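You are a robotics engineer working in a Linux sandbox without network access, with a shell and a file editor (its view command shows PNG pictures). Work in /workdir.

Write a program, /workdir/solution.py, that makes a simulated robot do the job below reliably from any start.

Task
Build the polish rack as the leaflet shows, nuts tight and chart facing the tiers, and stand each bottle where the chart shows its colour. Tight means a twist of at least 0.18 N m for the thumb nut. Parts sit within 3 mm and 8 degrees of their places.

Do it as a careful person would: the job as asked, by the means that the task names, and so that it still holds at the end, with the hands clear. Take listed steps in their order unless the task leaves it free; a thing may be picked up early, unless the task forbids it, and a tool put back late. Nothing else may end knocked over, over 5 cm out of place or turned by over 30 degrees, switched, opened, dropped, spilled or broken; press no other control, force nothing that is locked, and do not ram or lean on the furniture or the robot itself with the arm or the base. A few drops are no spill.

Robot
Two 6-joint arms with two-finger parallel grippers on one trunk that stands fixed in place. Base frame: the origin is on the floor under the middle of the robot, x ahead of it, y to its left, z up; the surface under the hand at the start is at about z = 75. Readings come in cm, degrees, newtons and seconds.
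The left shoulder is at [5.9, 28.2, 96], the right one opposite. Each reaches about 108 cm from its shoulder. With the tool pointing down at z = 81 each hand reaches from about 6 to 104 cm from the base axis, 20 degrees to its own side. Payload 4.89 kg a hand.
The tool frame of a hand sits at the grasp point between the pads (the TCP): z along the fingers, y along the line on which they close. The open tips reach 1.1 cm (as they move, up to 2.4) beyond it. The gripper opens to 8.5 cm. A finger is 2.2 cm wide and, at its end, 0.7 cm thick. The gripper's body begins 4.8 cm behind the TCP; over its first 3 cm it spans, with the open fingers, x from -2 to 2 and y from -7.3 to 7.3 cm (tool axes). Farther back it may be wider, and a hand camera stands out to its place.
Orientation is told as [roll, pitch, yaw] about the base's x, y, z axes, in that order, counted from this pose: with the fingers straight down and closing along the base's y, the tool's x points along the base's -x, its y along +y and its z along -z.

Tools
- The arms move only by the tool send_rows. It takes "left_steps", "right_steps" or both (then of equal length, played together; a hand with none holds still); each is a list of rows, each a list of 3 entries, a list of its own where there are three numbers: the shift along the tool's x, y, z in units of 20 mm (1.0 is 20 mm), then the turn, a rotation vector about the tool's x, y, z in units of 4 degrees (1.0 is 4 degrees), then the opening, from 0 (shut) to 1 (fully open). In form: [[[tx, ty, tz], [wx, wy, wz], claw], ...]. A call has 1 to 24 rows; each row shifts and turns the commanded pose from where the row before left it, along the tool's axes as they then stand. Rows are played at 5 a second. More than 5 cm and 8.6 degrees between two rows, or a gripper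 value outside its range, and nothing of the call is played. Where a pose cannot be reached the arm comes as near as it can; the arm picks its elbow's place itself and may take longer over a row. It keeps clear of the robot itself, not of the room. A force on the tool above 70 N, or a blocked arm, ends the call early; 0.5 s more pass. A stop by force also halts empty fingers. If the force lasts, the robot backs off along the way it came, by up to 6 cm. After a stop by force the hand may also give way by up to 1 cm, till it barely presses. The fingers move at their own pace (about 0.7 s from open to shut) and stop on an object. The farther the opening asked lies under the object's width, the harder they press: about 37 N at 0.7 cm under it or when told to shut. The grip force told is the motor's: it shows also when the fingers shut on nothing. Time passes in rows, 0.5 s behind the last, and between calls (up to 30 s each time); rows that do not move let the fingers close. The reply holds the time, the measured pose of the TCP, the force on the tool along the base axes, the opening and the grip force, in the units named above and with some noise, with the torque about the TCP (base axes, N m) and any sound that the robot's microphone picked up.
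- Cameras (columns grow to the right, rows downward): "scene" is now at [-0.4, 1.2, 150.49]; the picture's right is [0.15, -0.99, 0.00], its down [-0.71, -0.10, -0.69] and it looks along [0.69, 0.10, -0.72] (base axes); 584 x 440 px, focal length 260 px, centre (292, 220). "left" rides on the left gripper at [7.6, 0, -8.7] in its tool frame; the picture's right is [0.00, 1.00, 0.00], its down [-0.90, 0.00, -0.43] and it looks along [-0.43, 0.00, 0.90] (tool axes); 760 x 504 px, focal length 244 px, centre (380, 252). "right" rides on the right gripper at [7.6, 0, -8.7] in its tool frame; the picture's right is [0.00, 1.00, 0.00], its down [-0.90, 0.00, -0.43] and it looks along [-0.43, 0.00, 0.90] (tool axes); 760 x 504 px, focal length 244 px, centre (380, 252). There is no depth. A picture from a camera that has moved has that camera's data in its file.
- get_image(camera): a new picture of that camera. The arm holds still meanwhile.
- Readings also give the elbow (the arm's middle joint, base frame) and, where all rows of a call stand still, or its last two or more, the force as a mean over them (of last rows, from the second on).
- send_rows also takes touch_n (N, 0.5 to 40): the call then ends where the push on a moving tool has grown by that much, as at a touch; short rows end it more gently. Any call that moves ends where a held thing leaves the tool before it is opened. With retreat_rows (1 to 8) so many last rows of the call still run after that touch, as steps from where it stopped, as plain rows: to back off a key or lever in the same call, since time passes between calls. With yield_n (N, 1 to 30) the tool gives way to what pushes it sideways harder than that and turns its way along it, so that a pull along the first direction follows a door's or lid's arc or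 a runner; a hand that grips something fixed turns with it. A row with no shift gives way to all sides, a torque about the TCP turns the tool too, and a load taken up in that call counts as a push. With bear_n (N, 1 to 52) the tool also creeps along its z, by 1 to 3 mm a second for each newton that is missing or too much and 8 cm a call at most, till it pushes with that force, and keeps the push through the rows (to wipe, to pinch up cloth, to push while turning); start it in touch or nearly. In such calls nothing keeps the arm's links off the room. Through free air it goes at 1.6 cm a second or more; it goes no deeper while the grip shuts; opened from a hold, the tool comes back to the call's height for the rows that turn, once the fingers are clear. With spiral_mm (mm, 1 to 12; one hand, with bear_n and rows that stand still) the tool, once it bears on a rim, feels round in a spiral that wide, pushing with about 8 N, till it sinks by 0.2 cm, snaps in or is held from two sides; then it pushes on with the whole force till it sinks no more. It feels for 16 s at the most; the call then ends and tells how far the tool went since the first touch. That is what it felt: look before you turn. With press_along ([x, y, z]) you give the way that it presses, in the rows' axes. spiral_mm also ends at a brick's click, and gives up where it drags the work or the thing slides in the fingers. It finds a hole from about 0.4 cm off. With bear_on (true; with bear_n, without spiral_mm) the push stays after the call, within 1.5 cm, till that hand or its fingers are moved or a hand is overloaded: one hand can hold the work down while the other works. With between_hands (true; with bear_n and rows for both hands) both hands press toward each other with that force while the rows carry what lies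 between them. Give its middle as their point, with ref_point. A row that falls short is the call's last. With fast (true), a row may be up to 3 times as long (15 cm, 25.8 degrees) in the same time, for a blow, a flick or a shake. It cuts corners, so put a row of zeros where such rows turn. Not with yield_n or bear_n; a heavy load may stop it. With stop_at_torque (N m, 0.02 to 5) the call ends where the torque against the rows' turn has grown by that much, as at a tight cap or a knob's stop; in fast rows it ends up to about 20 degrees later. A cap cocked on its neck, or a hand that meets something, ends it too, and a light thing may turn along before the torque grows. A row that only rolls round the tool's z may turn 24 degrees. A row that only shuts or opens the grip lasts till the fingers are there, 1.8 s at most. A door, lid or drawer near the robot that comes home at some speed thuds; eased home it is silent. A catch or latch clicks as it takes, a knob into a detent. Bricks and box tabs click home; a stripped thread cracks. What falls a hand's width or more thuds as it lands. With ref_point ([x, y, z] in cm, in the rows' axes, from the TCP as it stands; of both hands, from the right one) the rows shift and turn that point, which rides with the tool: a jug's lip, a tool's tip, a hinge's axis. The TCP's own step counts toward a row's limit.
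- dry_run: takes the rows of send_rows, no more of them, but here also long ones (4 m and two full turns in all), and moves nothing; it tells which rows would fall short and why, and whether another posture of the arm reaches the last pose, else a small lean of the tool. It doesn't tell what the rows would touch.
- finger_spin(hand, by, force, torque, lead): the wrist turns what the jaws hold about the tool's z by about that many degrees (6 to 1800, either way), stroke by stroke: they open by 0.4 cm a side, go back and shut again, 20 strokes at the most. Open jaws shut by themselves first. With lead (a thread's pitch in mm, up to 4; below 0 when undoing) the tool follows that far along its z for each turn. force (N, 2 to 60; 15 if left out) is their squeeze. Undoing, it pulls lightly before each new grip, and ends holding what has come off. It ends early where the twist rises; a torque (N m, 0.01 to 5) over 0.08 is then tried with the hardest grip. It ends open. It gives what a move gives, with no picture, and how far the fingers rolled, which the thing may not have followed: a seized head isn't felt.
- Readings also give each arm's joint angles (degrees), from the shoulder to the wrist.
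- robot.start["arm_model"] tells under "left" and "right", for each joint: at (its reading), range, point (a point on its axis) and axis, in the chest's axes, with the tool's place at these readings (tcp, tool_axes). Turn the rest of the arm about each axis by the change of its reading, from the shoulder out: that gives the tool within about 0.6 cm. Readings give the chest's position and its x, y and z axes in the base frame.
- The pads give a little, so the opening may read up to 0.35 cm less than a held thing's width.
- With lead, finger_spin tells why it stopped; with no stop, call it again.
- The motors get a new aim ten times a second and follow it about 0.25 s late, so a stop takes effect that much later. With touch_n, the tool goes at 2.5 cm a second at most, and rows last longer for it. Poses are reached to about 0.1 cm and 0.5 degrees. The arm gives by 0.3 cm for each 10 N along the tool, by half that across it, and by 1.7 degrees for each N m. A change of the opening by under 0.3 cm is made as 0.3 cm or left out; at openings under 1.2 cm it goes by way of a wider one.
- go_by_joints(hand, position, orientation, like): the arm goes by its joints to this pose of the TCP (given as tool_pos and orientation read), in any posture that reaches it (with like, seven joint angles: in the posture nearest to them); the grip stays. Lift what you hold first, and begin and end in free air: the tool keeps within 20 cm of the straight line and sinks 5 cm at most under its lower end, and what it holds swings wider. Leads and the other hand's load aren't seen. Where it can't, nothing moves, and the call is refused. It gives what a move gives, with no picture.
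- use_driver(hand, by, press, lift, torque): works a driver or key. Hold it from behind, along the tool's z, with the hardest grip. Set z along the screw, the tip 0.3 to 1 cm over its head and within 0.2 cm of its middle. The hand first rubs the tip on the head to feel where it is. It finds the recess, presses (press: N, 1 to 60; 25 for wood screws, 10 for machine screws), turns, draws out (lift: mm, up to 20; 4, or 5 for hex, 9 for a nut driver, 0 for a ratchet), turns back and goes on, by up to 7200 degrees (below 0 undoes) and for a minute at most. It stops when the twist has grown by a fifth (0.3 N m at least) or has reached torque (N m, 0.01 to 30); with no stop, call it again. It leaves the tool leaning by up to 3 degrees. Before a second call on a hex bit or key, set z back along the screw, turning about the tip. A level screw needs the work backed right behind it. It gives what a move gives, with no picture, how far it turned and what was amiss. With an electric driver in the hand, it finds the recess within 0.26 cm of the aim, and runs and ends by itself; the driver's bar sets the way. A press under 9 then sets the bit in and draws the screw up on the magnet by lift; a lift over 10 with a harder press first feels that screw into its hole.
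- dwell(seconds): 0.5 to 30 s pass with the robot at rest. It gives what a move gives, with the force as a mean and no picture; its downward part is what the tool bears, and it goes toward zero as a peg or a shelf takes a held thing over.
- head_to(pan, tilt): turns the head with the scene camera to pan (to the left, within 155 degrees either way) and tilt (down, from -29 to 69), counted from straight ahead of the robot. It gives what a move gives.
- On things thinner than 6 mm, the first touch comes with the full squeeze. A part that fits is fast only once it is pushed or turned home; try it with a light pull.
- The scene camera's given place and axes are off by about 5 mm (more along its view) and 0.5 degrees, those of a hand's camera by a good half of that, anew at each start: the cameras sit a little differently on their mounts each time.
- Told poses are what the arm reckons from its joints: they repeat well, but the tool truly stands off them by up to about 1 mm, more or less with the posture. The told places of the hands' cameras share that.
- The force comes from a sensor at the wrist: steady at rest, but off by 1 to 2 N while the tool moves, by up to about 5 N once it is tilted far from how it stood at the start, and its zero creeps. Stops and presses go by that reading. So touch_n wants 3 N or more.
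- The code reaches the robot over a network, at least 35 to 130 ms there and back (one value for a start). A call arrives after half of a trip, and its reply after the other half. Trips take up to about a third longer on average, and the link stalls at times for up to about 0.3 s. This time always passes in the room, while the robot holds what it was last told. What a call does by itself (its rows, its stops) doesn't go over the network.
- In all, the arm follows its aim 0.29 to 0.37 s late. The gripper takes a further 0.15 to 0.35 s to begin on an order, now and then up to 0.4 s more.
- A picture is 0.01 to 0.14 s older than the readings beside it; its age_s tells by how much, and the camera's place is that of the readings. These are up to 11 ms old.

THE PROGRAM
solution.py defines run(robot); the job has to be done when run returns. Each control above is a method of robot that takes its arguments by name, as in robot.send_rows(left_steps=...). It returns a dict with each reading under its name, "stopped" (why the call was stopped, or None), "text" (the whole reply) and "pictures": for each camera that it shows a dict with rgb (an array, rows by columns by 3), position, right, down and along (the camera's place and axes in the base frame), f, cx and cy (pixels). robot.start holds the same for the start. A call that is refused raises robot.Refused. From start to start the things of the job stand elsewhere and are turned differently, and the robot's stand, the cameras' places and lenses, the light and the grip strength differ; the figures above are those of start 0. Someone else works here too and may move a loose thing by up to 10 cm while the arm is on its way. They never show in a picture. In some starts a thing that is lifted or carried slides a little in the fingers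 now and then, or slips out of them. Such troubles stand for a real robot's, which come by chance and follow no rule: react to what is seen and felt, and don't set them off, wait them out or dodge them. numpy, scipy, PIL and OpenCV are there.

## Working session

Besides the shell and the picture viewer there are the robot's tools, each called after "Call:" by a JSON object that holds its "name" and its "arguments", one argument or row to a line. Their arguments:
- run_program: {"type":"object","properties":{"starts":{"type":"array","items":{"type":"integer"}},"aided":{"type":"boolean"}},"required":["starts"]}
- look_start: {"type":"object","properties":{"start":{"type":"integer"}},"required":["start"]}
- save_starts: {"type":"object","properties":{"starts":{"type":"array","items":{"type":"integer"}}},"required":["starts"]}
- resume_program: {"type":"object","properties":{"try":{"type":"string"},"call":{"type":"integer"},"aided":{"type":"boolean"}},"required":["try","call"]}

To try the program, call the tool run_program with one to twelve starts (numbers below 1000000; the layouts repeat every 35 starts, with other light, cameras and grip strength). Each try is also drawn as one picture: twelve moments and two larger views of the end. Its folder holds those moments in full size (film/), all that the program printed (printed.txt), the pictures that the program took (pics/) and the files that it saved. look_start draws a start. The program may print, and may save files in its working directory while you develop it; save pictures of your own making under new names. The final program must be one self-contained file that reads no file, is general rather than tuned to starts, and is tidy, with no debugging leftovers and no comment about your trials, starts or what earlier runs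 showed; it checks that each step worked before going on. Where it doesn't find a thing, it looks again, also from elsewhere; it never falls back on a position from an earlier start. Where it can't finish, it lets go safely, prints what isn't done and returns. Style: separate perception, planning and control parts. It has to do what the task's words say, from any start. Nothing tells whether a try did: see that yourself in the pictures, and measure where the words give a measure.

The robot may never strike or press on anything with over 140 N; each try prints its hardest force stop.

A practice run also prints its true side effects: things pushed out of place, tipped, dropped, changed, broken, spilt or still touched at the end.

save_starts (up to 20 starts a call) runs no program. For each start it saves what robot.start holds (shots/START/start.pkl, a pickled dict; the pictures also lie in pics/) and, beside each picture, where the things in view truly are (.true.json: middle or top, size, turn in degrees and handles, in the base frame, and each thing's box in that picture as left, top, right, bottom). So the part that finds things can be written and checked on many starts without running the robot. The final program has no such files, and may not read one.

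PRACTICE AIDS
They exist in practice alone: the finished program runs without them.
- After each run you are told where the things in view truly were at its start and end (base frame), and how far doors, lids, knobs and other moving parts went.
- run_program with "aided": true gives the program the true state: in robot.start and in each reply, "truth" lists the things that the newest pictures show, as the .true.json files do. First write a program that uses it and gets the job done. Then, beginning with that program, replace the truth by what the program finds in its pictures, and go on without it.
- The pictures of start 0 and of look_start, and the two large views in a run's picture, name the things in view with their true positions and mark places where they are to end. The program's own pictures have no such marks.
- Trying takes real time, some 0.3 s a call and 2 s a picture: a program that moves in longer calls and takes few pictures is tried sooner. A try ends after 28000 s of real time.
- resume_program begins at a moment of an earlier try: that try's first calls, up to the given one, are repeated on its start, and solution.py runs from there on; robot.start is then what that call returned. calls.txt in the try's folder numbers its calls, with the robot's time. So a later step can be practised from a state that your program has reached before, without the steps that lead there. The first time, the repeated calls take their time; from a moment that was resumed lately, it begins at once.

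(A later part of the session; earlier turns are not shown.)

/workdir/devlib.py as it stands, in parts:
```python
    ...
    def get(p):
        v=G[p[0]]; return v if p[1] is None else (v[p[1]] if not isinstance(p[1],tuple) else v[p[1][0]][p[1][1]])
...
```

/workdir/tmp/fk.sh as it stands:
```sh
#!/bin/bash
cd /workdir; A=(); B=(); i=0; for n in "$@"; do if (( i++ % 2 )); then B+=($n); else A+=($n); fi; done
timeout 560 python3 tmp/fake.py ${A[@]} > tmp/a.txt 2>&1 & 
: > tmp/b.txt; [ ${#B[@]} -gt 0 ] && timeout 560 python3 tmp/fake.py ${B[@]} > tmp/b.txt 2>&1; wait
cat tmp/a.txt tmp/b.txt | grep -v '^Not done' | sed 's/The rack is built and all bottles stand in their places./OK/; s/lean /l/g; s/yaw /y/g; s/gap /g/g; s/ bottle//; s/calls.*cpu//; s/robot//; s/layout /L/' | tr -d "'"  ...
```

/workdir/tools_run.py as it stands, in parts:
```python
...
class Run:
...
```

```bash
cd /workdir && tmp/fk.sh 1 3 11 22 29 32 20 13 17 31; echo; ./build.sh dev/elog.py; cp -r dev /tmp/dev_020
```

```text
L1 | r:purple 76>0@57,21 l45 | r:blue 93>90@65,-32 l0 | r:blue 90>0@69,-17 l45 | r:yellow 55>0@64,-12 l45 |OK | 866s 28s
L11 | r:purple 90>90@61,-38 l0 | r:purple 90>0@58,-18 l60 | r:blue 91>90@61,-38 l15 | r:blue 90>0@58,-18 l60 | l:orange 88>0@61,-18 l60 |OK | 877s 30s
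L29 | r:teal 49>0@56,-12 l45 | r:yellow 48>0@57,-12 l45 | r:orange 92>90@58,-13 l0 | r:orange 90>0@57,-12 l60 |OK | 852s 31s
L20 | r:purple 90>90@58,-22 l0 | r:purple 90>0@57,-21 l60 |OK | 796s 25s
L17 | r:orange 80>0@57,-40 l25 |OK | 792s 19s
L3 | r:orange 78>0@49,16 l45 | tier tilt 0 left c=1.5 w=4.2 [y7 l0 g0.1, y1 l0 g2.0] 0.3s | r:purple 93>90@58,-38 l0 | r:purple 90>0@50,-17 l60 |OK | 841s 27s
L22 | r:nut 0>0@60,-21 l0 | r:purple 89>0@59,-21 l60 | r:orange 91>0@62,-11 l60 |OK | 842s 32s
L32 | l:black 93>0@65,-38 l60 | r:teal 60>0@68,-20 l60 |OK | 811s 29s
L13 | l:orange 90>90@57,-13 l15 | r:orange 90>0@57,-13 l60 |OK | 808s 24s
L31 | l:purple 91>0@61,-34 l60 | r:teal 44>0@61,-20 l45 |OK | 801s 24s
2521 solution.py
```

Call:
{"name": "run_program", "arguments": {
  "starts": [131,132,135,138,126,127,136,122,115,119,120,114],
  "aided": true
}}

```text
start 131: the program ran to its end; ended at 924 s after 464 calls; force stops 0; side effects: none; picture: runs/020_start131/film.png
truly, at the start (base frame, cm): slotted rack base middle [63.4, 5.3, 75.8], turned -90.0 degrees; stepped side middle [59.6, 46.7, 84.4], turned -88.0 degrees; stepped side middle [59.8, 42.2, 84.4], turned -88.0 degrees; bottle tier middle [60.0, 36.3, 76.9], turned 1.0 degrees; bottle tier middle [60.2, 29.0, 76.9], turned 2.0 degrees; bottle tier middle [62.6, 21.8, 76.9], turned -171.0 degrees; gel polish bottle middle [70.4, -30.0, 79.5], turned 174.0 degrees; gel polish bottle middle [44.2, -30.4, 76.3], turned -99.0 degrees; gel polish bottle middle [66.7, -18.5, 79.5], turned 43.0 degrees; gel polish bottle middle [55.9, -24.7, 79.5], turned -155.0 degrees; gel polish bottle middle [71.4, -12.2, 79.5], turned -47.0 degrees; gel polish bottle middle [61.5, -17.7, 79.5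], turned -98.0 degrees; gel polish bottle middle [54.9, -17.7, 79.5], turned -86.0 degrees; gel polish bottle middle [65.4, -24.2, 79.5], turned 4.0 degrees; gel polish bottle middle [60.6, -12.0, 79.5], turned 48.0 degrees; colour chart middle [61.5, -35.7, 81.1], turned 180.0 degrees
truly, at the end (base frame, cm): slotted rack base middle [63.4, 5.3, 75.8], turned -90.0 degrees; stepped side middle [63.5, 13.6, 83.6], turned -90.0 degrees; stepped side middle [63.5, -3.0, 83.6], turned -90.0 degrees; bottle tier middle [66.7, 5.3, 85.6], turned -90.0 degrees; bottle tier middle [62.1, 5.3, 82.4], turned 90.0 degrees; bottle tier middle [57.5, 5.3, 79.2], turned -90.0 degrees; gel polish bottle middle [57.5, 9.9, 82.4], turned 174.0 degrees; gel polish bottle middle [57.4, 5.2, 82.4], turned 113.0 degrees; gel polish bottle middle [57.5, 0.8, 82.4], turned 43.0 degrees; gel polish bottle middle [62.1, 10.0, 85.6], turned -156.0 degrees; gel polish bottle middle [62.1, 5.2, 85.6], turned -18.0 degrees; gel polish bottle middle [62.0, 0.8, 85.6], turned -99.0 degrees; gel polish bottle middle [66.7, 9.8, 88.8], turned -86.0 degrees; gel polish bottle middle [66.8, 5.2, 88.8], turned 4.0 degrees; gel polish bottle middle [66.7, 0.8, 88.8], turned 48.0 degrees; colour chart middle [70.4, 5.2, 94.8], turned -90.0 degrees
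The rack is built and all bottles stand in their places.

start 132: the program ran to its end; ended at 480 s after 237 calls; force stops 0; side effects: swatch was pushed out of place; picture: runs/020_start132/film.png
truly, at the start (base frame, cm): slotted rack base middle [59.5, 10.0, 75.8], turned -90.0 degrees; stepped side middle [54.2, 52.6, 84.4], turned -93.0 degrees; stepped side middle [54.0, 48.1, 84.4], turned -93.0 degrees; bottle tier middle [53.6, 42.2, 76.9], turned -4.0 degrees; bottle tier middle [53.2, 34.9, 76.9], turned -3.0 degrees; bottle tier middle [46.2, 26.8, 76.9], turned -179.0 degrees; gel polish bottle middle [55.6, -23.3, 79.5], turned -160.0 degrees; gel polish bottle middle [55.8, -13.6, 79.5], turned 122.0 degrees; gel polish bottle middle [61.4, -12.0, 79.5], turned -154.0 degrees; gel polish bottle middle [48.5, -15.7, 79.5], turned -54.0 degrees; gel polish bottle middle [60.2, -4.4, 79.5], turned 160.0 degrees; gel polish bottle middle [66.5, -11.5, 79.5], turned -177.0 degrees; gel polish bottle middle [47.1, -10.4, 79.5], turned 49.0 degrees; gel polish bottle middle [63.1, -18.9, 79.5], turned -74.0 degrees; gel polish bottle middle [55.3, -4.8, 79.5], turned 33.0 degrees; colour chart middle [56.5, -30.7, 81.1], turned 180.0 degrees
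truly, at the end (base frame, cm): slotted rack base middle [60.3, 11.8, 75.8], turned -86.0 degrees; stepped side middle [68.4, -46.3, 85.1], turned 9.0 degrees; stepped side middle [61.0, 3.5, 84.3], turned -87.0 degrees; bottle tier middle [61.4, -43.2, 82.2], turned 1.0 degrees; bottle tier middle [60.6, -46.5, 82.3], turned 1.0 degrees; bottle tier middle [48.6, 7.7, 78.0], turned -33.0 degrees; gel polish bottle middle [55.6, -23.3, 79.5], turned -160.0 degrees; gel polish bottle middle [55.8, -13.6, 79.5], turned 122.0 degrees; gel polish bottle middle [61.4, -12.0, 79.5], turned -154.0 degrees; gel polish bottle middle [48.5, -15.7, 79.5], turned -54.0 degrees; gel polish bottle middle [52.6, -12.4, 77.3], turned 130.0 degrees; gel polish bottle middle [66.5, -11.5, 79.5], turned -177.0 degrees; gel polish bottle middle [47.0, -10.4, 79.5], turned 48.0 degrees; gel polish bottle middle [63.1, -18.9, 79.5], turned -74.0 degrees; gel polish bottle middle [50.0, -9.6, 77.2], turned 171.0 degrees; colour chart middle [61.9, -55.8, 82.5], turned 153.0 degrees
middle tier: the fingers did not shut on the tier
middle tier: the tier is not where it was
left nut: the nut has slipped out of the fingers
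Stopped: the rack is not to be found.
Not done: left nut, right nut, black bottle, pink bottle, purple bottle, blue bottle, teal bottle, green bottle, yellow bottle, orange bottle, red bottle

start 135: the program ran to its end; ended at 944 s after 466 calls; force stops 0; side effects: none; picture: runs/020_start135/film.png
truly, at the start (base frame, cm): slotted rack base middle [69.5, 10.0, 75.8], turned -90.0 degrees; stepped side middle [68.3, 52.9, 84.4], turned -98.0 degrees; stepped side middle [67.7, 48.4, 84.4], turned -98.0 degrees; bottle tier middle [66.9, 42.6, 76.9], turned -9.0 degrees; bottle tier middle [65.9, 35.3, 76.9], turned -8.0 degrees; bottle tier middle [64.9, 28.1, 76.9], turned -7.0 degrees; gel polish bottle middle [63.3, -22.6, 79.5], turned 126.0 degrees; gel polish bottle middle [58.2, -7.6, 79.5], turned 81.0 degrees; gel polish bottle middle [73.1, -12.7, 79.5], turned -86.0 degrees; gel polish bottle middle [57.6, -21.9, 79.5], turned -169.0 degrees; gel polish bottle middle [75.4, -8.0, 79.5], turned 84.0 degrees; gel polish bottle middle [66.5, -12.7, 79.5], turned -98.0 degrees; gel polish bottle middle [59.9, -12.7, 79.5], turned -86.0 degrees; gel polish bottle middle [73.1, -18.9, 79.5], turned -74.0 degrees; gel polish bottle middle [65.9, -7.3, 79.5], turned 20.0 degrees; colour chart middle [66.5, -30.7, 81.1], turned 180.0 degrees
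truly, at the end (base frame, cm): slotted rack base middle [69.5, 10.0, 75.8], turned -90.0 degrees; stepped side middle [69.5, 18.3, 83.6], turned -90.0 degrees; stepped side middle [69.5, 1.7, 83.6], turned -90.0 degrees; bottle tier middle [72.7, 10.0, 85.6], turned -90.0 degrees; bottle tier middle [68.1, 10.0, 82.4], turned 90.0 degrees; bottle tier middle [63.5, 10.0, 79.2], turned -90.0 degrees; gel polish bottle middle [63.6, 14.6, 82.4], turned 126.0 degrees; gel polish bottle middle [63.6, 10.1, 82.4], turned 79.0 degrees; gel polish bottle middle [63.6, 5.4, 82.4], turned -86.0 degrees; gel polish bottle middle [68.2, 14.6, 85.6], turned -169.0 degrees; gel polish bottle middle [68.1, 10.1, 85.6], turned 55.0 degrees; gel polish bottle middle [68.0, 5.4, 85.6], turned -98.0 degrees; gel polish bottle middle [72.8, 14.6, 88.8], turned -101.0 degrees; gel polish bottle middle [72.8, 10.0, 88.8], turned -75.0 degrees; gel polish bottle middle [72.8, 5.3, 88.8], turned 19.0 degrees; colour chart middle [76.4, 9.9, 94.8], turned -90.0 degrees
teal bottle: the teal bottle has slid in the fingers
The rack is built and all bottles stand in their places.

start 138: the program ran to its end; ended at 947 s after 490 calls; force stops 0; side effects: none; picture: runs/020_start138/film.png
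truly, at the start (base frame, cm): slotted rack base middle [54.5, 10.0, 75.8], turned -90.0 degrees; stepped side middle [51.5, 51.7, 84.4], turned -90.0 degrees; stepped side middle [51.5, 47.2, 84.4], turned -90.0 degrees; bottle tier middle [57.9, 42.1, 76.9], turned -175.0 degrees; bottle tier middle [51.5, 34.0, 76.9], turned 0.0 degrees; bottle tier middle [51.5, 26.7, 76.9], turned 1.0 degrees; gel polish bottle middle [50.3, -17.9, 79.5], turned 66.0 degrees; gel polish bottle middle [51.4, -11.2, 79.5], turned 126.0 degrees; gel polish bottle middle [60.6, -12.7, 79.5], turned 61.0 degrees; gel polish bottle middle [44.9, -18.9, 79.5], turned -74.0 degrees; gel polish bottle middle [61.5, -25.7, 79.5], turned -142.0 degrees; gel polish bottle middle [55.3, -5.5, 79.5], turned -79.0 degrees; gel polish bottle middle [44.9, -12.7, 79.5], turned -86.0 degrees; gel polish bottle middle [58.1, -18.9, 79.5], turned -74.0 degrees; gel polish bottle middle [50.4, -5.5, 79.5], turned 14.0 degrees; colour chart middle [51.5, -30.7, 81.1], turned 180.0 degrees
truly, at the end (base frame, cm): slotted rack base middle [54.6, 10.1, 75.8], turned -91.0 degrees; stepped side middle [54.7, 18.4, 83.6], turned -91.0 degrees; stepped side middle [54.6, 1.9, 83.6], turned -91.0 degrees; bottle tier middle [57.9, 10.1, 85.6], turned -91.0 degrees; bottle tier middle [53.3, 10.2, 82.4], turned -91.0 degrees; bottle tier middle [48.7, 10.2, 79.2], turned -91.0 degrees; gel polish bottle middle [48.7, 14.9, 82.4], turned 65.0 degrees; gel polish bottle middle [48.8, 10.2, 82.4], turned 125.0 degrees; gel polish bottle middle [48.7, 5.6, 82.4], turned 61.0 degrees; gel polish bottle middle [53.3, 14.8, 85.6], turned -75.0 degrees; gel polish bottle middle [53.2, 10.2, 85.6], turned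 -143.0 degrees; gel polish bottle middle [53.3, 5.5, 85.6], turned -95.0 degrees; gel polish bottle middle [57.9, 14.7, 88.8], turned -87.0 degrees; gel polish bottle middle [58.0, 10.1, 88.8], turned -75.0 degrees; gel polish bottle middle [57.9, 5.5, 88.8], turned 13.0 degrees; colour chart middle [61.5, 10.0, 94.8], turned -90.0 degrees
The rack is built and all bottles stand in their places.

start 126: the program ran to its end; ended at 910 s after 448 calls; force stops 0; side effects: none; picture: runs/020_start126/film.png
truly, at the start (base frame, cm): slotted rack base middle [64.5, 0.0, 75.8], turned -90.0 degrees; stepped side middle [56.6, 42.5, 84.4], turned -86.0 degrees; stepped side middle [57.0, 38.1, 84.4], turned -86.0 degrees; bottle tier middle [64.5, 31.8, 76.9], turned 5.0 degrees; bottle tier middle [58.0, 24.9, 76.9], turned 4.0 degrees; bottle tier middle [58.5, 17.6, 76.9], turned 5.0 degrees; gel polish bottle middle [61.5, -28.9, 79.5], turned -110.0 degrees; gel polish bottle middle [51.6, -15.8, 79.5], turned -104.0 degrees; gel polish bottle middle [62.8, -21.7, 79.5], turned 52.0 degrees; gel polish bottle middle [58.4, -35.1, 79.5], turned -6.0 degrees; gel polish bottle middle [75.9, -16.4, 78.2], turned -91.0 degrees; gel polish bottle middle [67.6, -16.4, 79.5], turned 84.0 degrees; gel polish bottle middle [52.4, -22.1, 79.5], turned -118.0 degrees; gel polish bottle middle [68.1, -28.9, 79.5], turned -74.0 degrees; gel polish bottle middle [56.6, -17.2, 79.5], turned 171.0 degrees; colour chart middle [61.5, -40.7, 81.1], turned 180.0 degrees
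truly, at the end (base frame, cm): slotted rack base middle [64.6, 0.0, 75.8], turned -90.0 degrees; stepped side middle [64.6, 8.3, 83.6], turned -90.0 degrees; stepped side middle [64.6, -8.3, 83.6], turned -90.0 degrees; bottle tier middle [67.8, 0.0, 85.6], turned -90.0 degrees; bottle tier middle [63.3, 0.0, 82.4], turned 90.0 degrees; bottle tier middle [58.7, 0.0, 79.2], turned 90.0 degrees; gel polish bottle middle [58.7, 4.7, 82.4], turned -111.0 degrees; gel polish bottle middle [58.8, 0.1, 82.4], turned -104.0 degrees; gel polish bottle middle [58.7, -4.5, 82.4], turned 51.0 degrees; gel polish bottle middle [63.3, 4.6, 85.6], turned -6.0 degrees; gel polish bottle middle [63.2, 0.1, 85.6], turned -32.0 degrees; gel polish bottle middle [63.3, -4.6, 85.6], turned 84.0 degrees; gel polish bottle middle [67.9, 4.6, 88.8], turned -118.0 degrees; gel polish bottle middle [67.9, -0.1, 88.8], turned -74.0 degrees; gel polish bottle middle [67.9, -4.6, 88.8], turned 171.0 degrees; colour chart middle [71.5, -0.1, 94.8], turned -90.0 degrees
The rack is built and all bottles stand in their places.

start 127: the program ran to its end; ended at 997 s after 496 calls; force stops 0; side effects: none; picture: runs/020_start127/film.png
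truly, at the start (base frame, cm): slotted rack base middle [66.1, 5.9, 75.8], turned 7.0 degrees; stepped side middle [70.7, 47.1, 84.4], turned -97.0 degrees; stepped side middle [70.1, 42.6, 84.4], turned -97.0 degrees; bottle tier middle [69.4, 36.8, 76.9], turned -8.0 degrees; bottle tier middle [68.5, 29.5, 76.9], turned -7.0 degrees; bottle tier middle [67.6, 22.3, 76.9], turned -6.0 degrees; gel polish bottle middle [57.2, -29.8, 79.5], turned 168.0 degrees; gel polish bottle middle [50.0, -11.0, 76.3], turned -95.0 degrees; gel polish bottle middle [72.7, -15.6, 79.5], turned -82.0 degrees; gel polish bottle middle [69.1, -21.5, 79.5], turned -130.0 degrees; gel polish bottle middle [72.3, -9.4, 79.5], turned -106.0 degrees; gel polish bottle middle [66.1, -16.1, 79.5], turned -94.0 degrees; gel polish bottle middle [49.4, -20.6, 76.4], turned 90.0 degrees; gel polish bottle middle [76.4, -20.9, 79.5], turned -8.0 degrees; gel polish bottle middle [65.7, -9.9, 79.5], turned -106.0 degrees; colour chart middle [67.4, -34.0, 81.1], turned -176.0 degrees
truly, at the end (base frame, cm): slotted rack base middle [66.1, 5.7, 75.8], turned 7.0 degrees; stepped side middle [57.9, 4.6, 83.6], turned 7.0 degrees; stepped side middle [74.3, 6.6, 83.6], turned 6.0 degrees; bottle tier middle [65.7, 8.8, 85.6], turned 7.0 degrees; bottle tier middle [66.2, 4.3, 82.4], turned 7.0 degrees; bottle tier middle [66.7, -0.4, 79.2], turned 7.0 degrees; gel polish bottle middle [62.2, -0.8, 82.4], turned 84.0 degrees; gel polish bottle middle [66.7, -0.3, 82.4], turned -166.0 degrees; gel polish bottle middle [71.3, 0.3, 82.4], turned 15.0 degrees; gel polish bottle middle [61.6, 3.8, 85.6], turned -33.0 degrees; gel polish bottle middle [66.2, 4.2, 85.6], turned -9.0 degrees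; gel polish bottle middle [70.8, 4.9, 85.6], turned 3.0 degrees; gel polish bottle middle [61.2, 8.3, 88.8], turned -171.0 degrees; gel polish bottle middle [65.7, 8.9, 88.8], turned 89.0 degrees; gel polish bottle middle [70.2, 9.5, 88.8], turned 171.0 degrees; colour chart middle [65.3, 12.5, 94.8], turned 7.0 degrees
purple bottle: the blue bottle is not where it was
The rack is built and all bottles stand in their places.

start 136: the program ran to its end; ended at 957 s after 469 calls; force stops 0; side effects: none; picture: runs/020_start136/film.png
truly, at the start (base frame, cm): slotted rack base middle [61.3, 1.0, 75.8], turned -88.0 degrees; stepped side middle [60.6, 43.2, 84.4], turned -97.0 degrees; stepped side middle [60.1, 38.8, 84.4], turned -97.0 degrees; bottle tier middle [59.4, 32.9, 76.9], turned -8.0 degrees; bottle tier middle [58.6, 25.6, 76.9], turned -7.0 degrees; bottle tier middle [57.7, 18.4, 76.9], turned -6.0 degrees; gel polish bottle middle [67.4, -26.8, 79.5], turned -34.0 degrees; gel polish bottle middle [54.6, -14.2, 79.5], turned 35.0 degrees; gel polish bottle middle [70.1, -20.1, 79.5], turned 133.0 degrees; gel polish bottle middle [53.4, -29.5, 79.5], turned -105.0 degrees; gel polish bottle middle [75.3, -28.8, 78.5], turned 88.0 degrees; gel polish bottle middle [61.5, -22.7, 79.5], turned -98.0 degrees; gel polish bottle middle [45.1, -17.9, 76.3], turned -75.0 degrees; gel polish bottle middle [67.0, -35.9, 79.5], turned 83.0 degrees; gel polish bottle middle [62.1, -14.5, 79.5], turned 40.0 degrees; colour chart middle [61.5, -40.7, 81.1], turned 180.0 degrees
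truly, at the end (base frame, cm): slotted rack base middle [61.2, 1.0, 75.8], turned -88.0 degrees; stepped side middle [61.0, 9.3, 83.6], turned -89.0 degrees; stepped side middle [61.5, -7.3, 83.6], turned -88.0 degrees; bottle tier middle [64.4, 1.1, 85.6], turned -89.0 degrees; bottle tier middle [59.9, 0.9, 82.4], turned -88.0 degrees; bottle tier middle [55.3, 0.8, 79.2], turned -88.0 degrees; gel polish bottle middle [55.1, 5.5, 82.4], turned -32.0 degrees; gel polish bottle middle [55.2, 0.7, 82.4], turned 38.0 degrees; gel polish bottle middle [55.4, -3.8, 82.4], turned 135.0 degrees; gel polish bottle middle [59.8, 5.6, 85.6], turned -103.0 degrees; gel polish bottle middle [59.9, 1.0, 85.6], turned 117.0 degrees; gel polish bottle middle [60.1, -3.6, 85.6], turned -96.0 degrees; gel polish bottle middle [64.3, 5.7, 88.8], turned 145.0 degrees; gel polish bottle middle [64.5, 1.1, 88.8], turned 85.0 degrees; gel polish bottle middle [64.6, -3.4, 88.8], turned 27.0 degrees; colour chart middle [68.1, 1.3, 94.8], turned -88.0 degrees
The rack is built and all bottles stand in their places.

start 122: the program ran to its end; ended at 1000 s after 459 calls; force stops 0; side effects: none; picture: runs/020_start122/film.png
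truly, at the start (base frame, cm): slotted rack base middle [59.9, -4.2, 75.8], turned -179.0 degrees; stepped side middle [56.2, 36.4, 84.4], turned -88.0 degrees; stepped side middle [56.3, 31.9, 84.4], turned -88.0 degrees; bottle tier middle [60.3, 26.4, 76.9], turned 177.0 degrees; bottle tier middle [56.9, 18.7, 76.9], turned 2.0 degrees; bottle tier middle [57.2, 11.4, 76.9], turned 3.0 degrees; gel polish bottle middle [61.5, -33.9, 79.5], turned -110.0 degrees; gel polish bottle middle [55.4, -14.9, 77.1], turned 133.0 degrees; gel polish bottle middle [68.1, -27.7, 79.5], turned -86.0 degrees; gel polish bottle middle [51.6, -36.4, 79.5], turned 162.0 degrees; gel polish bottle middle [70.6, -20.6, 79.5], turned -45.0 degrees; gel polish bottle middle [61.5, -27.7, 79.5], turned -98.0 degrees; gel polish bottle middle [54.9, -27.7, 79.5], turned -86.0 degrees; gel polish bottle middle [71.1, -39.0, 79.5], turned -106.0 degrees; gel polish bottle middle [60.3, -22.7, 79.5], turned -48.0 degrees; colour chart middle [61.5, -45.7, 81.1], turned 180.0 degrees
truly, at the end (base frame, cm): slotted rack base middle [59.8, -4.1, 75.8], turned -180.0 degrees; stepped side middle [51.5, -4.1, 83.6], turned 0.0 degrees; stepped side middle [68.1, -4.1, 83.6], turned 0.0 degrees; bottle tier middle [59.8, -0.9, 85.6], turned -180.0 degrees; bottle tier middle [59.8, -5.5, 82.4], turned 0.0 degrees; bottle tier middle [59.8, -10.1, 79.2], turned 0.0 degrees; gel polish bottle middle [55.2, -10.1, 82.4], turned 160.0 degrees; gel polish bottle middle [59.8, -10.2, 82.4], turned -110.0 degrees; gel polish bottle middle [64.4, -10.2, 82.4], turned 10.0 degrees; gel polish bottle middle [55.2, -5.4, 85.6], turned -108.0 degrees; gel polish bottle middle [59.8, -5.4, 85.6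], turned 46.0 degrees; gel polish bottle middle [64.4, -5.3, 85.6], turned -8.0 degrees; gel polish bottle middle [55.2, -0.9, 88.8], turned -175.0 degrees; gel polish bottle middle [59.9, -0.8, 88.8], turned -16.0 degrees; gel polish bottle middle [64.4, -0.7, 88.8], turned 58.0 degrees; colour chart middle [59.9, 2.8, 94.8], turned 0.0 degrees
The rack is built and all bottles stand in their places.

start 115: the program ran to its end; ended at 900 s after 449 calls; force stops 0; side effects: none; picture: runs/020_start115/film.png
truly, at the start (base frame, cm): slotted rack base middle [61.3, 10.6, 75.8], turned -90.0 degrees; stepped side middle [65.7, 51.7, 84.4], turned -91.0 degrees; stepped side middle [65.6, 47.2, 84.4], turned -91.0 degrees; bottle tier middle [65.5, 41.3, 76.9], turned -2.0 degrees; bottle tier middle [65.3, 34.0, 76.9], turned -1.0 degrees; bottle tier middle [65.2, 26.7, 76.9], turned 0.0 degrees; gel polish bottle middle [65.0, -19.4, 79.5], turned 109.0 degrees; gel polish bottle middle [59.9, -6.5, 79.5], turned -98.0 degrees; gel polish bottle middle [73.1, -12.7, 79.5], turned -86.0 degrees; gel polish bottle middle [59.9, -17.2, 79.5], turned -165.0 degrees; gel polish bottle middle [73.1, -6.5, 79.5], turned -110.0 degrees; gel polish bottle middle [66.5, -12.7, 79.5], turned -98.0 degrees; gel polish bottle middle [80.0, -26.1, 78.4], turned 115.0 degrees; gel polish bottle middle [73.1, -18.9, 79.5], turned -74.0 degrees; gel polish bottle middle [66.5, -6.5, 79.5], turned -110.0 degrees; colour chart middle [66.5, -30.7, 81.1], turned 180.0 degrees
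truly, at the end (base frame, cm): slotted rack base middle [61.4, 10.6, 75.8], turned -90.0 degrees; stepped side middle [61.4, 18.9, 83.6], turned -91.0 degrees; stepped side middle [61.4, 2.3, 83.6], turned -90.0 degrees; bottle tier middle [64.7, 10.6, 85.6], turned -90.0 degrees; bottle tier middle [60.1, 10.6, 82.4], turned 90.0 degrees; bottle tier middle [55.4, 10.7, 79.2], turned 90.0 degrees; gel polish bottle middle [55.5, 15.3, 82.4], turned 109.0 degrees; gel polish bottle middle [55.4, 10.7, 82.4], turned -98.0 degrees; gel polish bottle middle [55.3, 6.0, 82.4], turned -86.0 degrees; gel polish bottle middle [60.1, 15.3, 85.6], turned -166.0 degrees; gel polish bottle middle [60.1, 10.7, 85.6], turned -110.0 degrees; gel polish bottle middle [60.1, 6.1, 85.6], turned -98.0 degrees; gel polish bottle middle [64.8, 15.3, 88.8], turned 123.0 degrees; gel polish bottle middle [64.7, 10.6, 88.8], turned -74.0 degrees; gel polish bottle middle [64.6, 6.0, 88.8], turned -125.0 degrees; colour chart middle [68.3, 10.5, 94.8], turned -90.0 degrees
The rack is built and all bottles stand in their places.

start 119: the program ran to its end; ended at 916 s after 458 calls; force stops 0; side effects: none; picture: runs/020_start119/film.png
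truly, at the start (base frame, cm): slotted rack base middle [63.3, 9.6, 75.8], turned -87.0 degrees; stepped side middle [57.1, 51.3, 84.4], turned -87.0 degrees; stepped side middle [57.3, 46.8, 84.4], turned -87.0 degrees; bottle tier middle [57.7, 40.9, 76.9], turned 2.0 degrees; bottle tier middle [58.1, 33.6, 76.9], turned 3.0 degrees; bottle tier middle [58.6, 26.3, 76.9], turned 4.0 degrees; gel polish bottle middle [52.2, -25.9, 79.5], turned -100.0 degrees; gel polish bottle middle [52.6, -5.9, 79.5], turned 133.0 degrees; gel polish bottle middle [75.0, -24.0, 78.4], turned -82.0 degrees; gel polish bottle middle [62.2, -26.1, 79.5], turned 122.0 degrees; gel polish bottle middle [68.1, -9.7, 79.5], turned 49.0 degrees; gel polish bottle middle [61.5, -12.7, 79.5], turned -98.0 degrees; gel polish bottle middle [54.9, -12.7, 79.5], turned -86.0 degrees; gel polish bottle middle [71.0, -18.9, 79.5], turned -62.0 degrees; gel polish bottle middle [60.7, -7.2, 79.5], turned 158.0 degrees; colour chart middle [61.5, -30.7, 81.1], turned 180.0 degrees
truly, at the end (base frame, cm): slotted rack base middle [63.3, 9.5, 75.8], turned -88.0 degrees; stepped side middle [63.0, 17.8, 83.6], turned -88.0 degrees; stepped side middle [63.6, 1.2, 83.6], turned -88.0 degrees; bottle tier middle [66.6, 9.7, 85.6], turned -88.0 degrees; bottle tier middle [62.0, 9.5, 82.4], turned -88.0 degrees; bottle tier middle [57.4, 9.3, 79.2], turned -88.0 degrees; gel polish bottle middle [57.2, 13.9, 82.4], turned -98.0 degrees; gel polish bottle middle [57.4, 9.3, 82.4], turned 135.0 degrees; gel polish bottle middle [57.6, 4.7, 82.4], turned -61.0 degrees; gel polish bottle middle [61.8, 14.1, 85.6], turned 125.0 degrees; gel polish bottle middle [61.9, 9.5, 85.6], turned 51.0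 degrees; gel polish bottle middle [62.2, 4.8, 85.6], turned -96.0 degrees; gel polish bottle middle [66.4, 14.2, 88.8], turned -84.0 degrees; gel polish bottle middle [66.6, 9.7, 88.8], turned -60.0 degrees; gel polish bottle middle [66.7, 5.1, 88.8], turned 161.0 degrees; colour chart middle [70.2, 9.7, 94.8], turned -88.0 degrees
The rack is built and all bottles stand in their places.

start 120: the program ran to its end; ended at 895 s after 441 calls; force stops 0; side effects: none; picture: runs/020_start120/film.png
truly, at the start (base frame, cm): slotted rack base middle [54.5, 15.0, 75.8], turned -90.0 degrees; stepped side middle [49.2, 57.7, 84.4], turned -90.0 degrees; stepped side middle [49.2, 53.2, 84.4], turned -90.0 degrees; bottle tier middle [49.3, 47.3, 76.9], turned -1.0 degrees; bottle tier middle [49.3, 40.0, 76.9], turned 0.0 degrees; bottle tier middle [49.4, 32.7, 76.9], turned 1.0 degrees; gel polish bottle middle [51.5, -13.9, 79.5], turned -110.0 degrees; gel polish bottle middle [43.6, -2.1, 79.5], turned 45.0 degrees; gel polish bottle middle [58.1, -7.7, 79.5], turned -86.0 degrees; gel polish bottle middle [43.2, -15.3, 79.5], turned -130.0 degrees; gel polish bottle middle [56.8, -2.6, 79.5], turned 12.0 degrees; gel polish bottle middle [51.5, -7.7, 79.5], turned -98.0 degrees; gel polish bottle middle [43.3, -8.7, 79.5], turned 175.0 degrees; gel polish bottle middle [58.1, -13.9, 79.5], turned -74.0 degrees; gel polish bottle middle [51.5, -1.5, 79.5], turned -110.0 degrees; colour chart middle [51.5, -25.7, 81.1], turned 180.0 degrees
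truly, at the end (base frame, cm): slotted rack base middle [54.5, 15.0, 75.8], turned -90.0 degrees; stepped side middle [54.6, 23.3, 83.6], turned -91.0 degrees; stepped side middle [54.5, 6.7, 83.6], turned -90.0 degrees; bottle tier middle [57.7, 15.0, 85.6], turned 89.0 degrees; bottle tier middle [53.2, 15.0, 82.4], turned -91.0 degrees; bottle tier middle [48.5, 15.0, 79.2], turned -90.0 degrees; gel polish bottle middle [48.4, 19.6, 82.4], turned -110.0 degrees; gel polish bottle middle [48.4, 15.0, 82.4], turned 45.0 degrees; gel polish bottle middle [48.4, 10.4, 82.4], turned -87.0 degrees; gel polish bottle middle [53.2, 19.5, 85.6], turned -130.0 degrees; gel polish bottle middle [53.1, 15.1, 85.6], turned 56.0 degrees; gel polish bottle middle [53.1, 10.4, 85.6], turned -99.0 degrees; gel polish bottle middle [57.8, 19.6, 88.8], turned 175.0 degrees; gel polish bottle middle [57.8, 14.9, 88.8], turned -75.0 degrees; gel polish bottle middle [57.7, 10.4, 88.8], turned -111.0 degrees; colour chart middle [61.4, 14.9, 94.8], turned -90.0 degrees
The rack is built and all bottles stand in their places.

start 114: the program ran to its end; ended at 1004 s after 493 calls; force stops 1, the hardest at 78 N; side effects: none; picture: runs/020_start114/film.png
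truly, at the start (base frame, cm): slotted rack base middle [52.2, -0.4, 75.8], turned -93.0 degrees; stepped side middle [57.5, 42.8, 84.4], turned -94.0 degrees; stepped side middle [57.2, 38.3, 84.4], turned -94.0 degrees; bottle tier middle [56.9, 32.4, 76.9], turned -5.0 degrees; bottle tier middle [56.4, 25.1, 76.9], turned -4.0 degrees; bottle tier middle [56.0, 17.9, 76.9], turned -3.0 degrees; gel polish bottle middle [50.5, -24.6, 79.5], turned 77.0 degrees; gel polish bottle middle [51.0, -15.4, 79.5], turned -159.0 degrees; gel polish bottle middle [66.0, -23.5, 79.5], turned -31.0 degrees; gel polish bottle middle [51.3, -29.4, 79.5], turned 155.0 degrees; gel polish bottle middle [63.1, -16.5, 79.5], turned -110.0 degrees; gel polish bottle middle [60.5, -23.2, 79.5], turned 82.0 degrees; gel polish bottle middle [38.9, -22.0, 76.3], turned 87.0 degrees; gel polish bottle middle [65.2, -32.6, 79.5], turned -14.0 degrees; gel polish bottle middle [58.3, -15.3, 79.5], turned 89.0 degrees; colour chart middle [56.5, -40.7, 81.1], turned 180.0 degrees
truly, at the end (base frame, cm): slotted rack base middle [52.2, -0.4, 75.8], turned -93.0 degrees; stepped side middle [52.6, 7.9, 83.6], turned -93.0 degrees; stepped side middle [51.9, -8.7, 83.6], turned -93.0 degrees; bottle tier middle [55.5, -0.5, 85.6], turned 88.0 degrees; bottle tier middle [50.9, -0.3, 82.4], turned 87.0 degrees; bottle tier middle [46.3, -0.1, 79.2], turned 88.0 degrees; gel polish bottle middle [46.4, 4.4, 82.4], turned 74.0 degrees; gel polish bottle middle [46.2, 0.0, 82.4], turned -176.0 degrees; gel polish bottle middle [46.0, -4.7, 82.4], turned -34.0 degrees; gel polish bottle middle [51.1, 4.3, 85.6], turned -162.0 degrees; gel polish bottle middle [50.9, -0.2, 85.6], turned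 -97.0 degrees; gel polish bottle middle [50.6, -4.8, 85.6], turned 79.0 degrees; gel polish bottle middle [55.6, 4.1, 88.8], turned -146.0 degrees; gel polish bottle middle [55.4, -0.5, 88.8], turned -16.0 degrees; gel polish bottle middle [55.2, -5.0, 88.8], turned 42.0 degrees; colour chart middle [59.1, -0.8, 94.8], turned -92.0 degrees
purple bottle: the right hand did not arrive: stopped in row 9 (right hand): the force on the tool passed its limit at 78 N (the readings are from after the stop); the commanded pose is now the measured one
The rack is built and all bottles stand in their places.
```

```bash
cd /workdir; sed -n '24,200p' runs/020_start132/log.txt | cut -c1-190 | tail -95
```

```text
[79 158s]  lower_to False h=-0.05 F[-0.6, 0.9, 1.4] M[-0.13, -0.15, 0.05] o4.22 
[80 161s]  press_down (20, 6) {} z=78.23 F[-5.2, 2.8, 20.0] M[-0.04, -0.05, 0.05] o4.22 
[80 161s]  insert True off [0.11, -0.01, -0.07, -0.0, 0.01, -0.01] 
[82 164s]  follow STOP it fell short F[0.0, 0.4, -0.1] M[-0.05, 0.0, 0.0] o5.85 
[83 164s]  track_rack True [0.04, -0.01, -0.02, -0.01, 0.0, 0.07] 
[83 164s]  sighting tier 1.00 
[83 164s] >attempt ===== middle tier
[83 164s]  plan tier [53.28, 34.93, 75.9] [-0.0, 0.0, 86.79] s=1.00 left c=0.0 w=4.2 ['yaw -3 lean 0 gap 0.9', 'yaw 90 lean 0 gap 1.9'] 
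[87 169s]  confirm True tier [53.24, 34.93, 75.9] [0.0, -0.0, -93.21] s=0.99 moved [0.0, -0.04, 0.0, 0.0, 0.0, 0.0] 
[92 178s] !!take the fingers did not shut on the tier
[92 178s] >recover .
[92 178s] >attempt ===== middle tier
[92 178s]  plan tier [53.24, 34.93, 75.9] [0.0, -0.0, -93.21] s=0.99 left c=0.5 w=4.2 ['yaw -3 lean 0 gap 1.3', 'yaw 90 lean 0 gap 1.8'] 
[96 181s]  sighting tier 0.00 
[96 181s]  confirm False tier [53.07, 34.8, 76.32] [-4.66, -12.46, -93.18] s=0.03 moved [0.13, -0.17, 0.42, -4.64, -12.45, -0.48] 
[96 181s] >lose tier [53.07, 34.8, 76.32] [-4.66, -12.46, -93.18] s=0.03
[96 181s] !!pick the tier is not where it was
[96 181s] >recover .
[96 181s] >attempt ===== middle tier
[96 181s]  plan tier [53.69, 42.22, 75.9] [-0.0, -0.0, 85.8] s=0.98 left c=0.5 w=4.2 ['yaw -4 lean 0 gap 0.7', 'yaw 90 lean 0 gap 1.8'] 
[100 185s]  confirm True tier [53.67, 42.23, 75.9] [0.0, -0.0, -94.21] s=1.00 moved [-0.01, -0.02, 0.0, 0.0, -0.0, -0.0] 
[104 192s]  take F[-0.8, 1.1, -1.4] M[-0.16, -0.1, 0.02] o4.22 
[106 197s]  measure_load slip [0.03, 0.0, 0.04, -0.09, -0.0, 0.12] s=0.94 F[0.2, 1.1, 0.1] M[-0.17, 0.02, 0.01] o4.22 
[106 197s]  track_rack True [0.05, -0.01, -0.04, -0.0, 0.0, -0.02] 
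[108 202s]  follow STOP stopped in row 12 (left hand): the force on the tool changed by as muc F[0.4, 0.8, 0.3] M[-0.11, 0.07, 0.03] o4.22 
[108 202s]  lower_to True h=0.00 F[0.4, 0.8, 0.3] M[-0.11, 0.07, 0.03] o4.22 
[109 204s]  press_down (20, 6) {} z=81.43 F[-3.7, 2.9, 18.5] M[-0.1, 0.24, 0.0] o4.22 
[109 204s]  insert True off [-0.01, -0.04, -0.01, 0.02, -0.0, 0.27] 
[111 207s]  follow STOP it fell short F[-0.4, 0.2, -0.2] M[-0.04, -0.07, -0.01] o5.03 
[112 207s]  track_rack True [0.03, -0.02, 0.02, 0.0, 0.0, 0.04] 
[112 207s]  sighting tier 0.97 
[112 207s] >attempt ===== top tier
[112 207s] >search [53.2 35.  77.3]
[118 214s]  find_lacking True lacking [] cpu2
[118 214s]  search True cpu2
[118 214s]  plan tier [51.73, 28.64, 75.9] [-0.0, 0.0, 78.45] s=1.00 left c=0.0 w=4.2 ['yaw -12 lean 0 gap 2.0', 'yaw 90 lean 0 gap 1.9'] 
[122 220s]  confirm True tier [51.7, 28.64, 75.9] [0.0, -0.0, -101.48] s=0.99 moved [-0.0, -0.02, 0.0, 0.0, 0.0, 0.07] 
[126 227s]  take F[-0.7, 0.3, -0.4] M[-0.05, -0.13, -0.01] o4.22 
[127 227s]  fit_held [0.05, -0.08, 0.07, 0.08, -0.0, 0.11] s=0.98 
[129 233s]  measure_load slip [0.01, -0.02, -0.02, 0.17, 0.0, 0.07] s=0.95 F[-0.4, 0.1, -0.5] M[-0.02, -0.06, 0.03] o4.22 
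[129 233s]  track_rack True [-0.01, 0.01, -0.05, 0.0, -0.0, -0.08] 
[131 237s]  lower_to False h=0.01 F[-0.5, 1.0, 1.8] M[-0.1, -0.04, 0.04] o4.22 
[132 239s]  press_down (20, 6) {} z=84.61 F[-4.5, 2.4, 19.9] M[0.0, 0.1, 0.06] o4.22 
[132 239s]  insert True off [0.03, -0.02, -0.0, -0.03, -0.2, -0.03] 
[134 242s]  follow STOP it fell short F[-0.5, 0.4, 0.3] M[-0.05, -0.07, -0.01] o5.85 
[135 242s]  track_rack True [0.0, 0.01, 0.01, 0.01, -0.0, 0.08] 
[135 242s]  sighting tier 0.99 
[135 242s] >attempt ===== chart
[135 242s]  plan chart [56.43, -30.85, 75.9] [-0.0, -0.0, -90.07] s=0.89 right c=0.0 w=0.6 ['yaw -0 lean 0 gap 2.0', 'yaw 90 lean 0 gap 2.0'] 
[140 253s]  confirm True chart [56.45, -30.77, 75.9] [0.0, -0.0, -90.05] s=0.84 moved [-0.08, 0.02, -0.0, 0.0, -0.0, 0.02] 
[144 261s]  take F[-0.3, 0.1, -1.2] M[0.0, -0.06, 0.0] o0.59 
[145 261s]  fit_held [-0.03, 0.02, 0.0, -0.03, -0.04, -0.07] s=0.99 
[147 266s]  measure_load slip [-0.02, 0.01, 0.02, -0.07, -0.01, 0.06] s=0.83 F[-0.2, 0.0, -0.8] M[-0.01, -0.04, 0.01] o0.59 
[147 266s]  track_rack True [-0.07, -0.18, 0.06, -0.0, 0.01, -0.17] 
[149 271s]  lower_to False h=-0.10 F[-0.1, -0.4, -0.5] M[0.06, -0.02, 0.02] o0.59 
[150 273s]  press_down (15, 6) {} z=89.54 F[1.3, -0.5, 13.2] M[0.01, 0.05, 0.03] o0.59 
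[150 273s]  insert True off [0.06, 0.05, -0.14, 0.03, -0.31, 0.04] 
[152 277s]  follow STOP it fell short F[-0.1, 0.0, -0.6] M[-0.01, -0.02, 0.0] o2.59 
[153 277s]  track_rack True [-0.01, 0.02, -0.0, -0.0, 0.01, 0.05] 
[153 277s]  sighting chart 0.91 
[153 277s] >attempt ===== left nut
[153 277s]  plan nut [64.07, -25.96, 75.9] [0.0, -0.0, 0.02] s=0.92 right c=0.0 w=2.6 ['yaw -30 lean 0 gap 1.9', 'yaw 90 lean 0 gap 1.1'] 
[157 285s]  confirm True nut [63.99, -25.78, 76.24] [0.51, 1.36, -29.67] s=0.89 moved [-0.15, 0.12, 0.34, 0.51, 1.36, 0.3] 
[161 293s]  take F[-0.2, 0.0, -1.1] M[0.02, -0.03, 0.0] o2.63 
[162 293s]  fit_held [-0.05, 0.02, -0.11, -0.0, 1.13, 0.0] s=0.95 
[165 302s]  measure_load slip [-0.02, 0.02, 0.03, -0.0, -0.14, 0.0] s=0.92 F[-0.4, -0.2, -1.2] M[0.04, -0.09, 0.01] o2.63 
[165 302s]  track_rack True [0.0, 0.02, -0.07, 0.01, 0.02, -0.2] 
[167 306s]  follow STOP stopped in row 6 (right hand): the force on the tool changed by as muc F[-0.5, -0.2, -0.1] M[0.02, -0.08, 0.01] o2.63 
[167 306s]  lower_to True h=1.76 F[-0.5, -0.2, -0.1] M[0.02, -0.08, 0.01] o2.63 
[170 315s]  start_nut False off [0.08, 0.1, 0.91, -0.18, -0.1, -45.07] 
[173 321s]  measure_load slip [-0.16, 0.03, 0.08, -0.0, -11.73, 0.0] s=0.84 F[0.5, 2.4, 6.1] M[-0.05, 0.04, 0.04] o2.59 
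[173 321s]  track_rack False [0.0, 0.0, 0.0, 0.0, 0.0, 0.0] 
[173 321s] >search [59.6  9.8 76.6]
[192 367s] !!follow the nut has slipped out of the fingers
[192 367s] >recover .
[192 367s] >lose nut [72.33, -46.23, 106.04] [0.1, -11.53, 0.08] s=0.84
[194 370s] >attempt ===== left nut
[194 370s]  plan nut [50.12, -25.85, 75.9] [-0.0, -0.0, -0.0] s=0.91 right c=0.0 w=2.6 ['yaw -0 lean 0 gap 2.0', 'yaw 90 lean 0 gap 1.1'] 
[198 375s]  confirm True nut [50.26, -25.82, 75.9] [-0.0, 0.0, -0.28] s=0.79 moved [0.14, 0.03, -0.0, -0.0, 0.0, -0.28] 
[198 375s]  sighting teal bottle 0.00 
[198 375s]  sighting teal bottle 0.00 
[198 375s]  sighting black bottle 0.00 
[198 375s]  sighting black bottle 0.00 
[202 383s]  take F[-0.3, -0.4, -1.5] M[0.04, -0.05, 0.01] o2.66 
[203 383s]  fit_held [-0.02, 0.01, 0.0, -0.0, 0.0, 0.0] s=0.91 
[206 391s]  measure_load slip [-0.23, 0.01, 0.15, -0.0, 2.51, -0.0] s=0.98 F[-0.4, -0.3, -0.5] M[0.06, -0.07, 0.01] o2.66 
[206 391s]  track_rack False [0.0, 0.0, 0.0, 0.0, 0.0, 0.0] 
[206 391s] >search [59.6  9.8 76.6]
[230 442s]  search False cpu39
[230 442s] !!attempt the rack is not to be found
[230 442s] >recover .
[230 442s] >put_down [ 50.3 -25.8  75.9]
[232 470s]  measure_load slip [-0.16, -0.01, 0.03, 0.0, -0.2, -0.0] s=0.94 F[-0.3, 0.2, -1.3] M[-0.01, -0.07, 0.02] o2.59 
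[234 473s]  follow STOP stopped in row 8 (right hand): the force on the tool changed by as muc F[-0.1, -0.1, 0.3] M[0.04, -0.05, 0.01] o2.59 
[234 473s]  lower_to True h=0.26 F[-0.1, -0.1, 0.3] M[0.04, -0.05, 0.01] o2.59 
```

View /workdir/runs/020_start132/film.png

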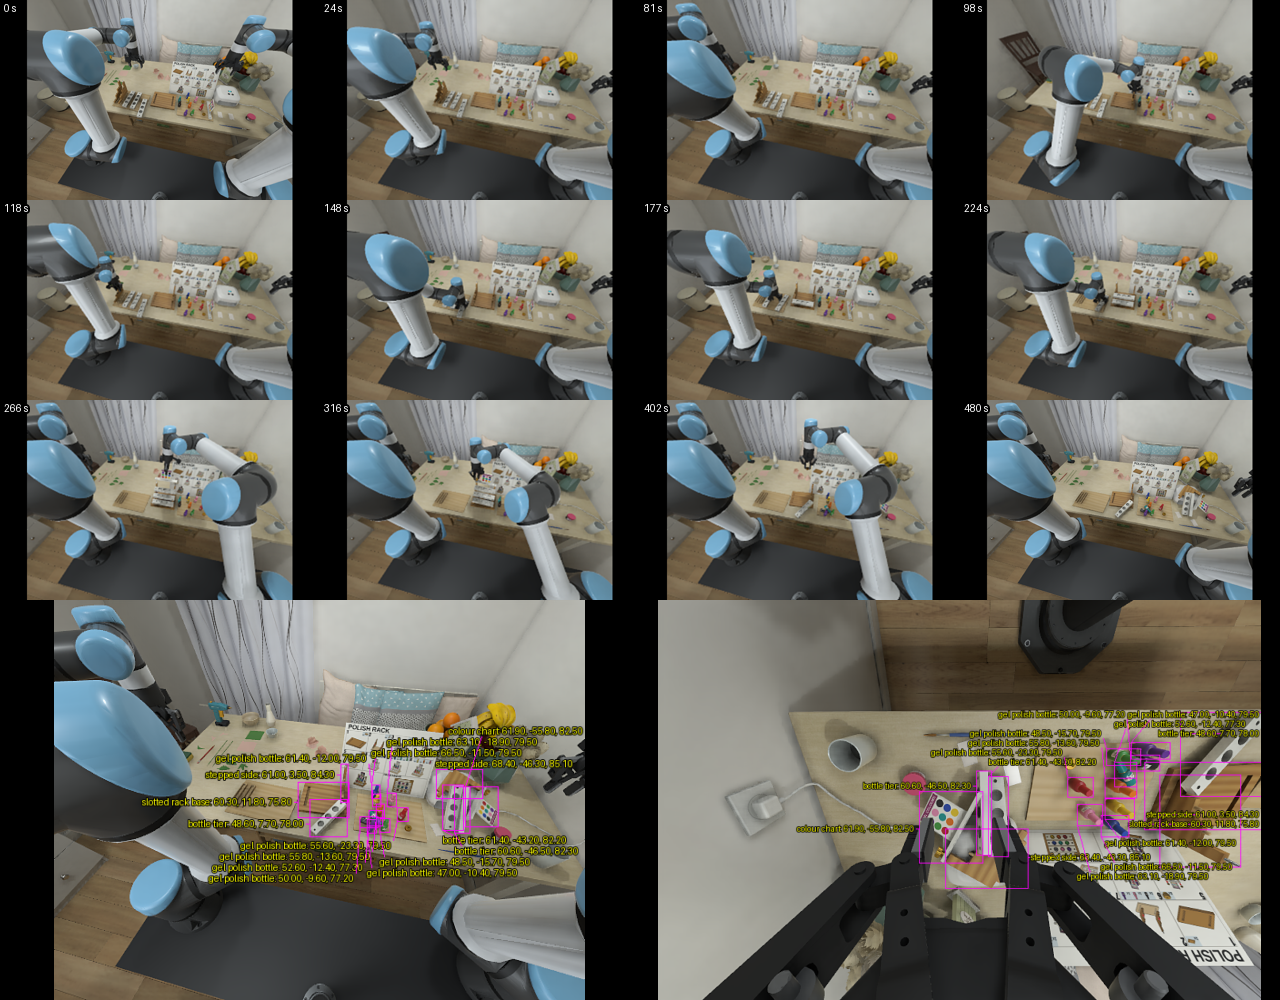

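```bash
cd /workdir && cat > tmp/y4.py <<'EOF'
exec(open('/workdir/tools_run.py').read())
R=Run(sys.argv[1]); side=sys.argv[2]
for c in range(int(sys.argv[3]),int(sys.argv[4])):
    n,k,r=R.tape[c]
    if n=='get_image': print(c,'pic',[(t['name'][:14],t['centre'],t.get('tilt')) for t in r.get('truth',[]) if any(w in t['name'] for w in sys.argv[5:])]); continue
    print(c,{a:(len(b) if 'steps' in a else b) for a,b in k.items() if a!='press_along'},(r.get('stopped') or '')[:30],r[side+'_tool_pos'],r[side+'_orientation'],r[side+'_gripper_width'],r[side+'_ft_force'],r[side+'_ft_torque'])
EOF
python3 tmp/y4.py 020_start132 right 157 178 base nut; grep -h "start_nut\|confirm True nut" runs/020*/log.txt runs/019*/log.txt runs/016*/log.txt | cut -c1-150 | awk '/confirm/{printf "%s %s | ", $8,$15; next}{print $4,$8}' | head -50 | column -c 200
```

```text
157 pic [('slotted rack b', [59.5, 10.0, 75.8], 0)]
158 {'right_steps': 1}  [63.96, -25.88, 84.43] [0.5, 1.5, -29.6] 4.0 [-0.1, -0.2, -0.1] [0.03, -0.03, 0.01]
159 {'right_steps': 6, 'touch_n': 5}  [63.92, -25.91, 79.26] [0.5, 1.5, -29.6] 4.0 [-0.2, 0.2, 0.2] [-0.04, -0.03, 0.02]
160 {'right_steps': 1}  [63.92, -25.9, 79.27] [0.5, 1.5, -29.6] 2.63 [-0.1, 0.5, 0.4] [-0.04, -0.01, 0.01]
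161 {'right_steps': 4}  [63.96, -25.9, 81.74] [0.5, 1.5, -29.6] 2.63 [-0.2, 0.0, -1.1] [0.02, -0.03, 0.0]
162 pic [('slotted rack b', [59.5, 10.0, 75.8], 0)]
163 {'right_steps': 24}  [60.82, 4.89, 101.45] [-0.1, -0.2, 104.7] 2.63 [-0.3, -0.6, -1.1] [0.09, -0.06, 0.0]
164 {'right_steps': 11}  [66.5, 18.07, 97.4] [0.2, -0.1, 134.6] 2.63 [-0.4, -0.2, -1.2] [0.04, -0.09, 0.01]
165 pic [('slotted rack b', [59.5, 10.0, 75.8], 0)]
166 {'right_steps': 1}  [66.5, 18.14, 96.67] [0.2, -0.1, 134.6] 2.63 [-0.5, 0.3, -0.5] [-0.04, -0.09, 0.02]
167 {'right_steps': 10, 'touch_n': 4} stopped in row 6 (right hand): [66.52, 18.14, 95.19] [0.2, -0.1, 134.6] 2.63 [-0.5, -0.2, -0.1] [0.02, -0.08, 0.01]
168 {'right_steps': 12, 'bear_n': 4}  [66.46, 18.17, 94.37] [-0.1, 0.2, 44.8] 2.63 [-1.5, -0.3, 3.1] [-0.06, -0.01, 0.04]
169 {'right_steps': 12, 'bear_n': 4}  [66.59, 18.14, 94.39] [-0.2, 0.0, 134.5] 2.63 [-1.0, -0.2, 3.3] [0.0, -0.07, -0.01]
170 {'right_steps': 12, 'bear_n': 4}  [66.46, 18.17, 94.34] [-0.1, 0.0, 44.6] 2.63 [-1.8, -0.7, 2.5] [0.0, -0.05, 0.04]
171 {'right_steps': 3}  [66.52, 18.15, 96.05] [-0.3, 0.0, 44.8] 2.59 [0.2, -0.6, -4.2] [-0.06, -0.08, 0.02]
172 {'right_steps': 19}  [66.56, 18.24, 98.03] [0.1, -0.6, 134.6] 2.59 [0.5, 2.4, 6.1] [-0.05, 0.04, 0.04]
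173 pic [('slotted rack b', [60.2, 11.7, 75.8], 0)]
174 {'right_steps': 23}  [59.52, 18.71, 99.51] [-0.3, -0.2, 0.2] 2.59 [0.9, 0.0, -2.9] [0.11, 0.07, 0.08]
175 pic [('slotted rack b', [60.2, 11.7, 75.8], 0)]
176 {'right_steps': 5}  [59.53, 0.78, 99.96] [-0.1, 0.3, -0.2] 2.59 [-0.2, 0.2, -2.9] [0.1, -0.07, 0.03]
177 pic [('slotted rack b', [60.2, 11.7, 75.8], 0)]bash: column: command not found
```

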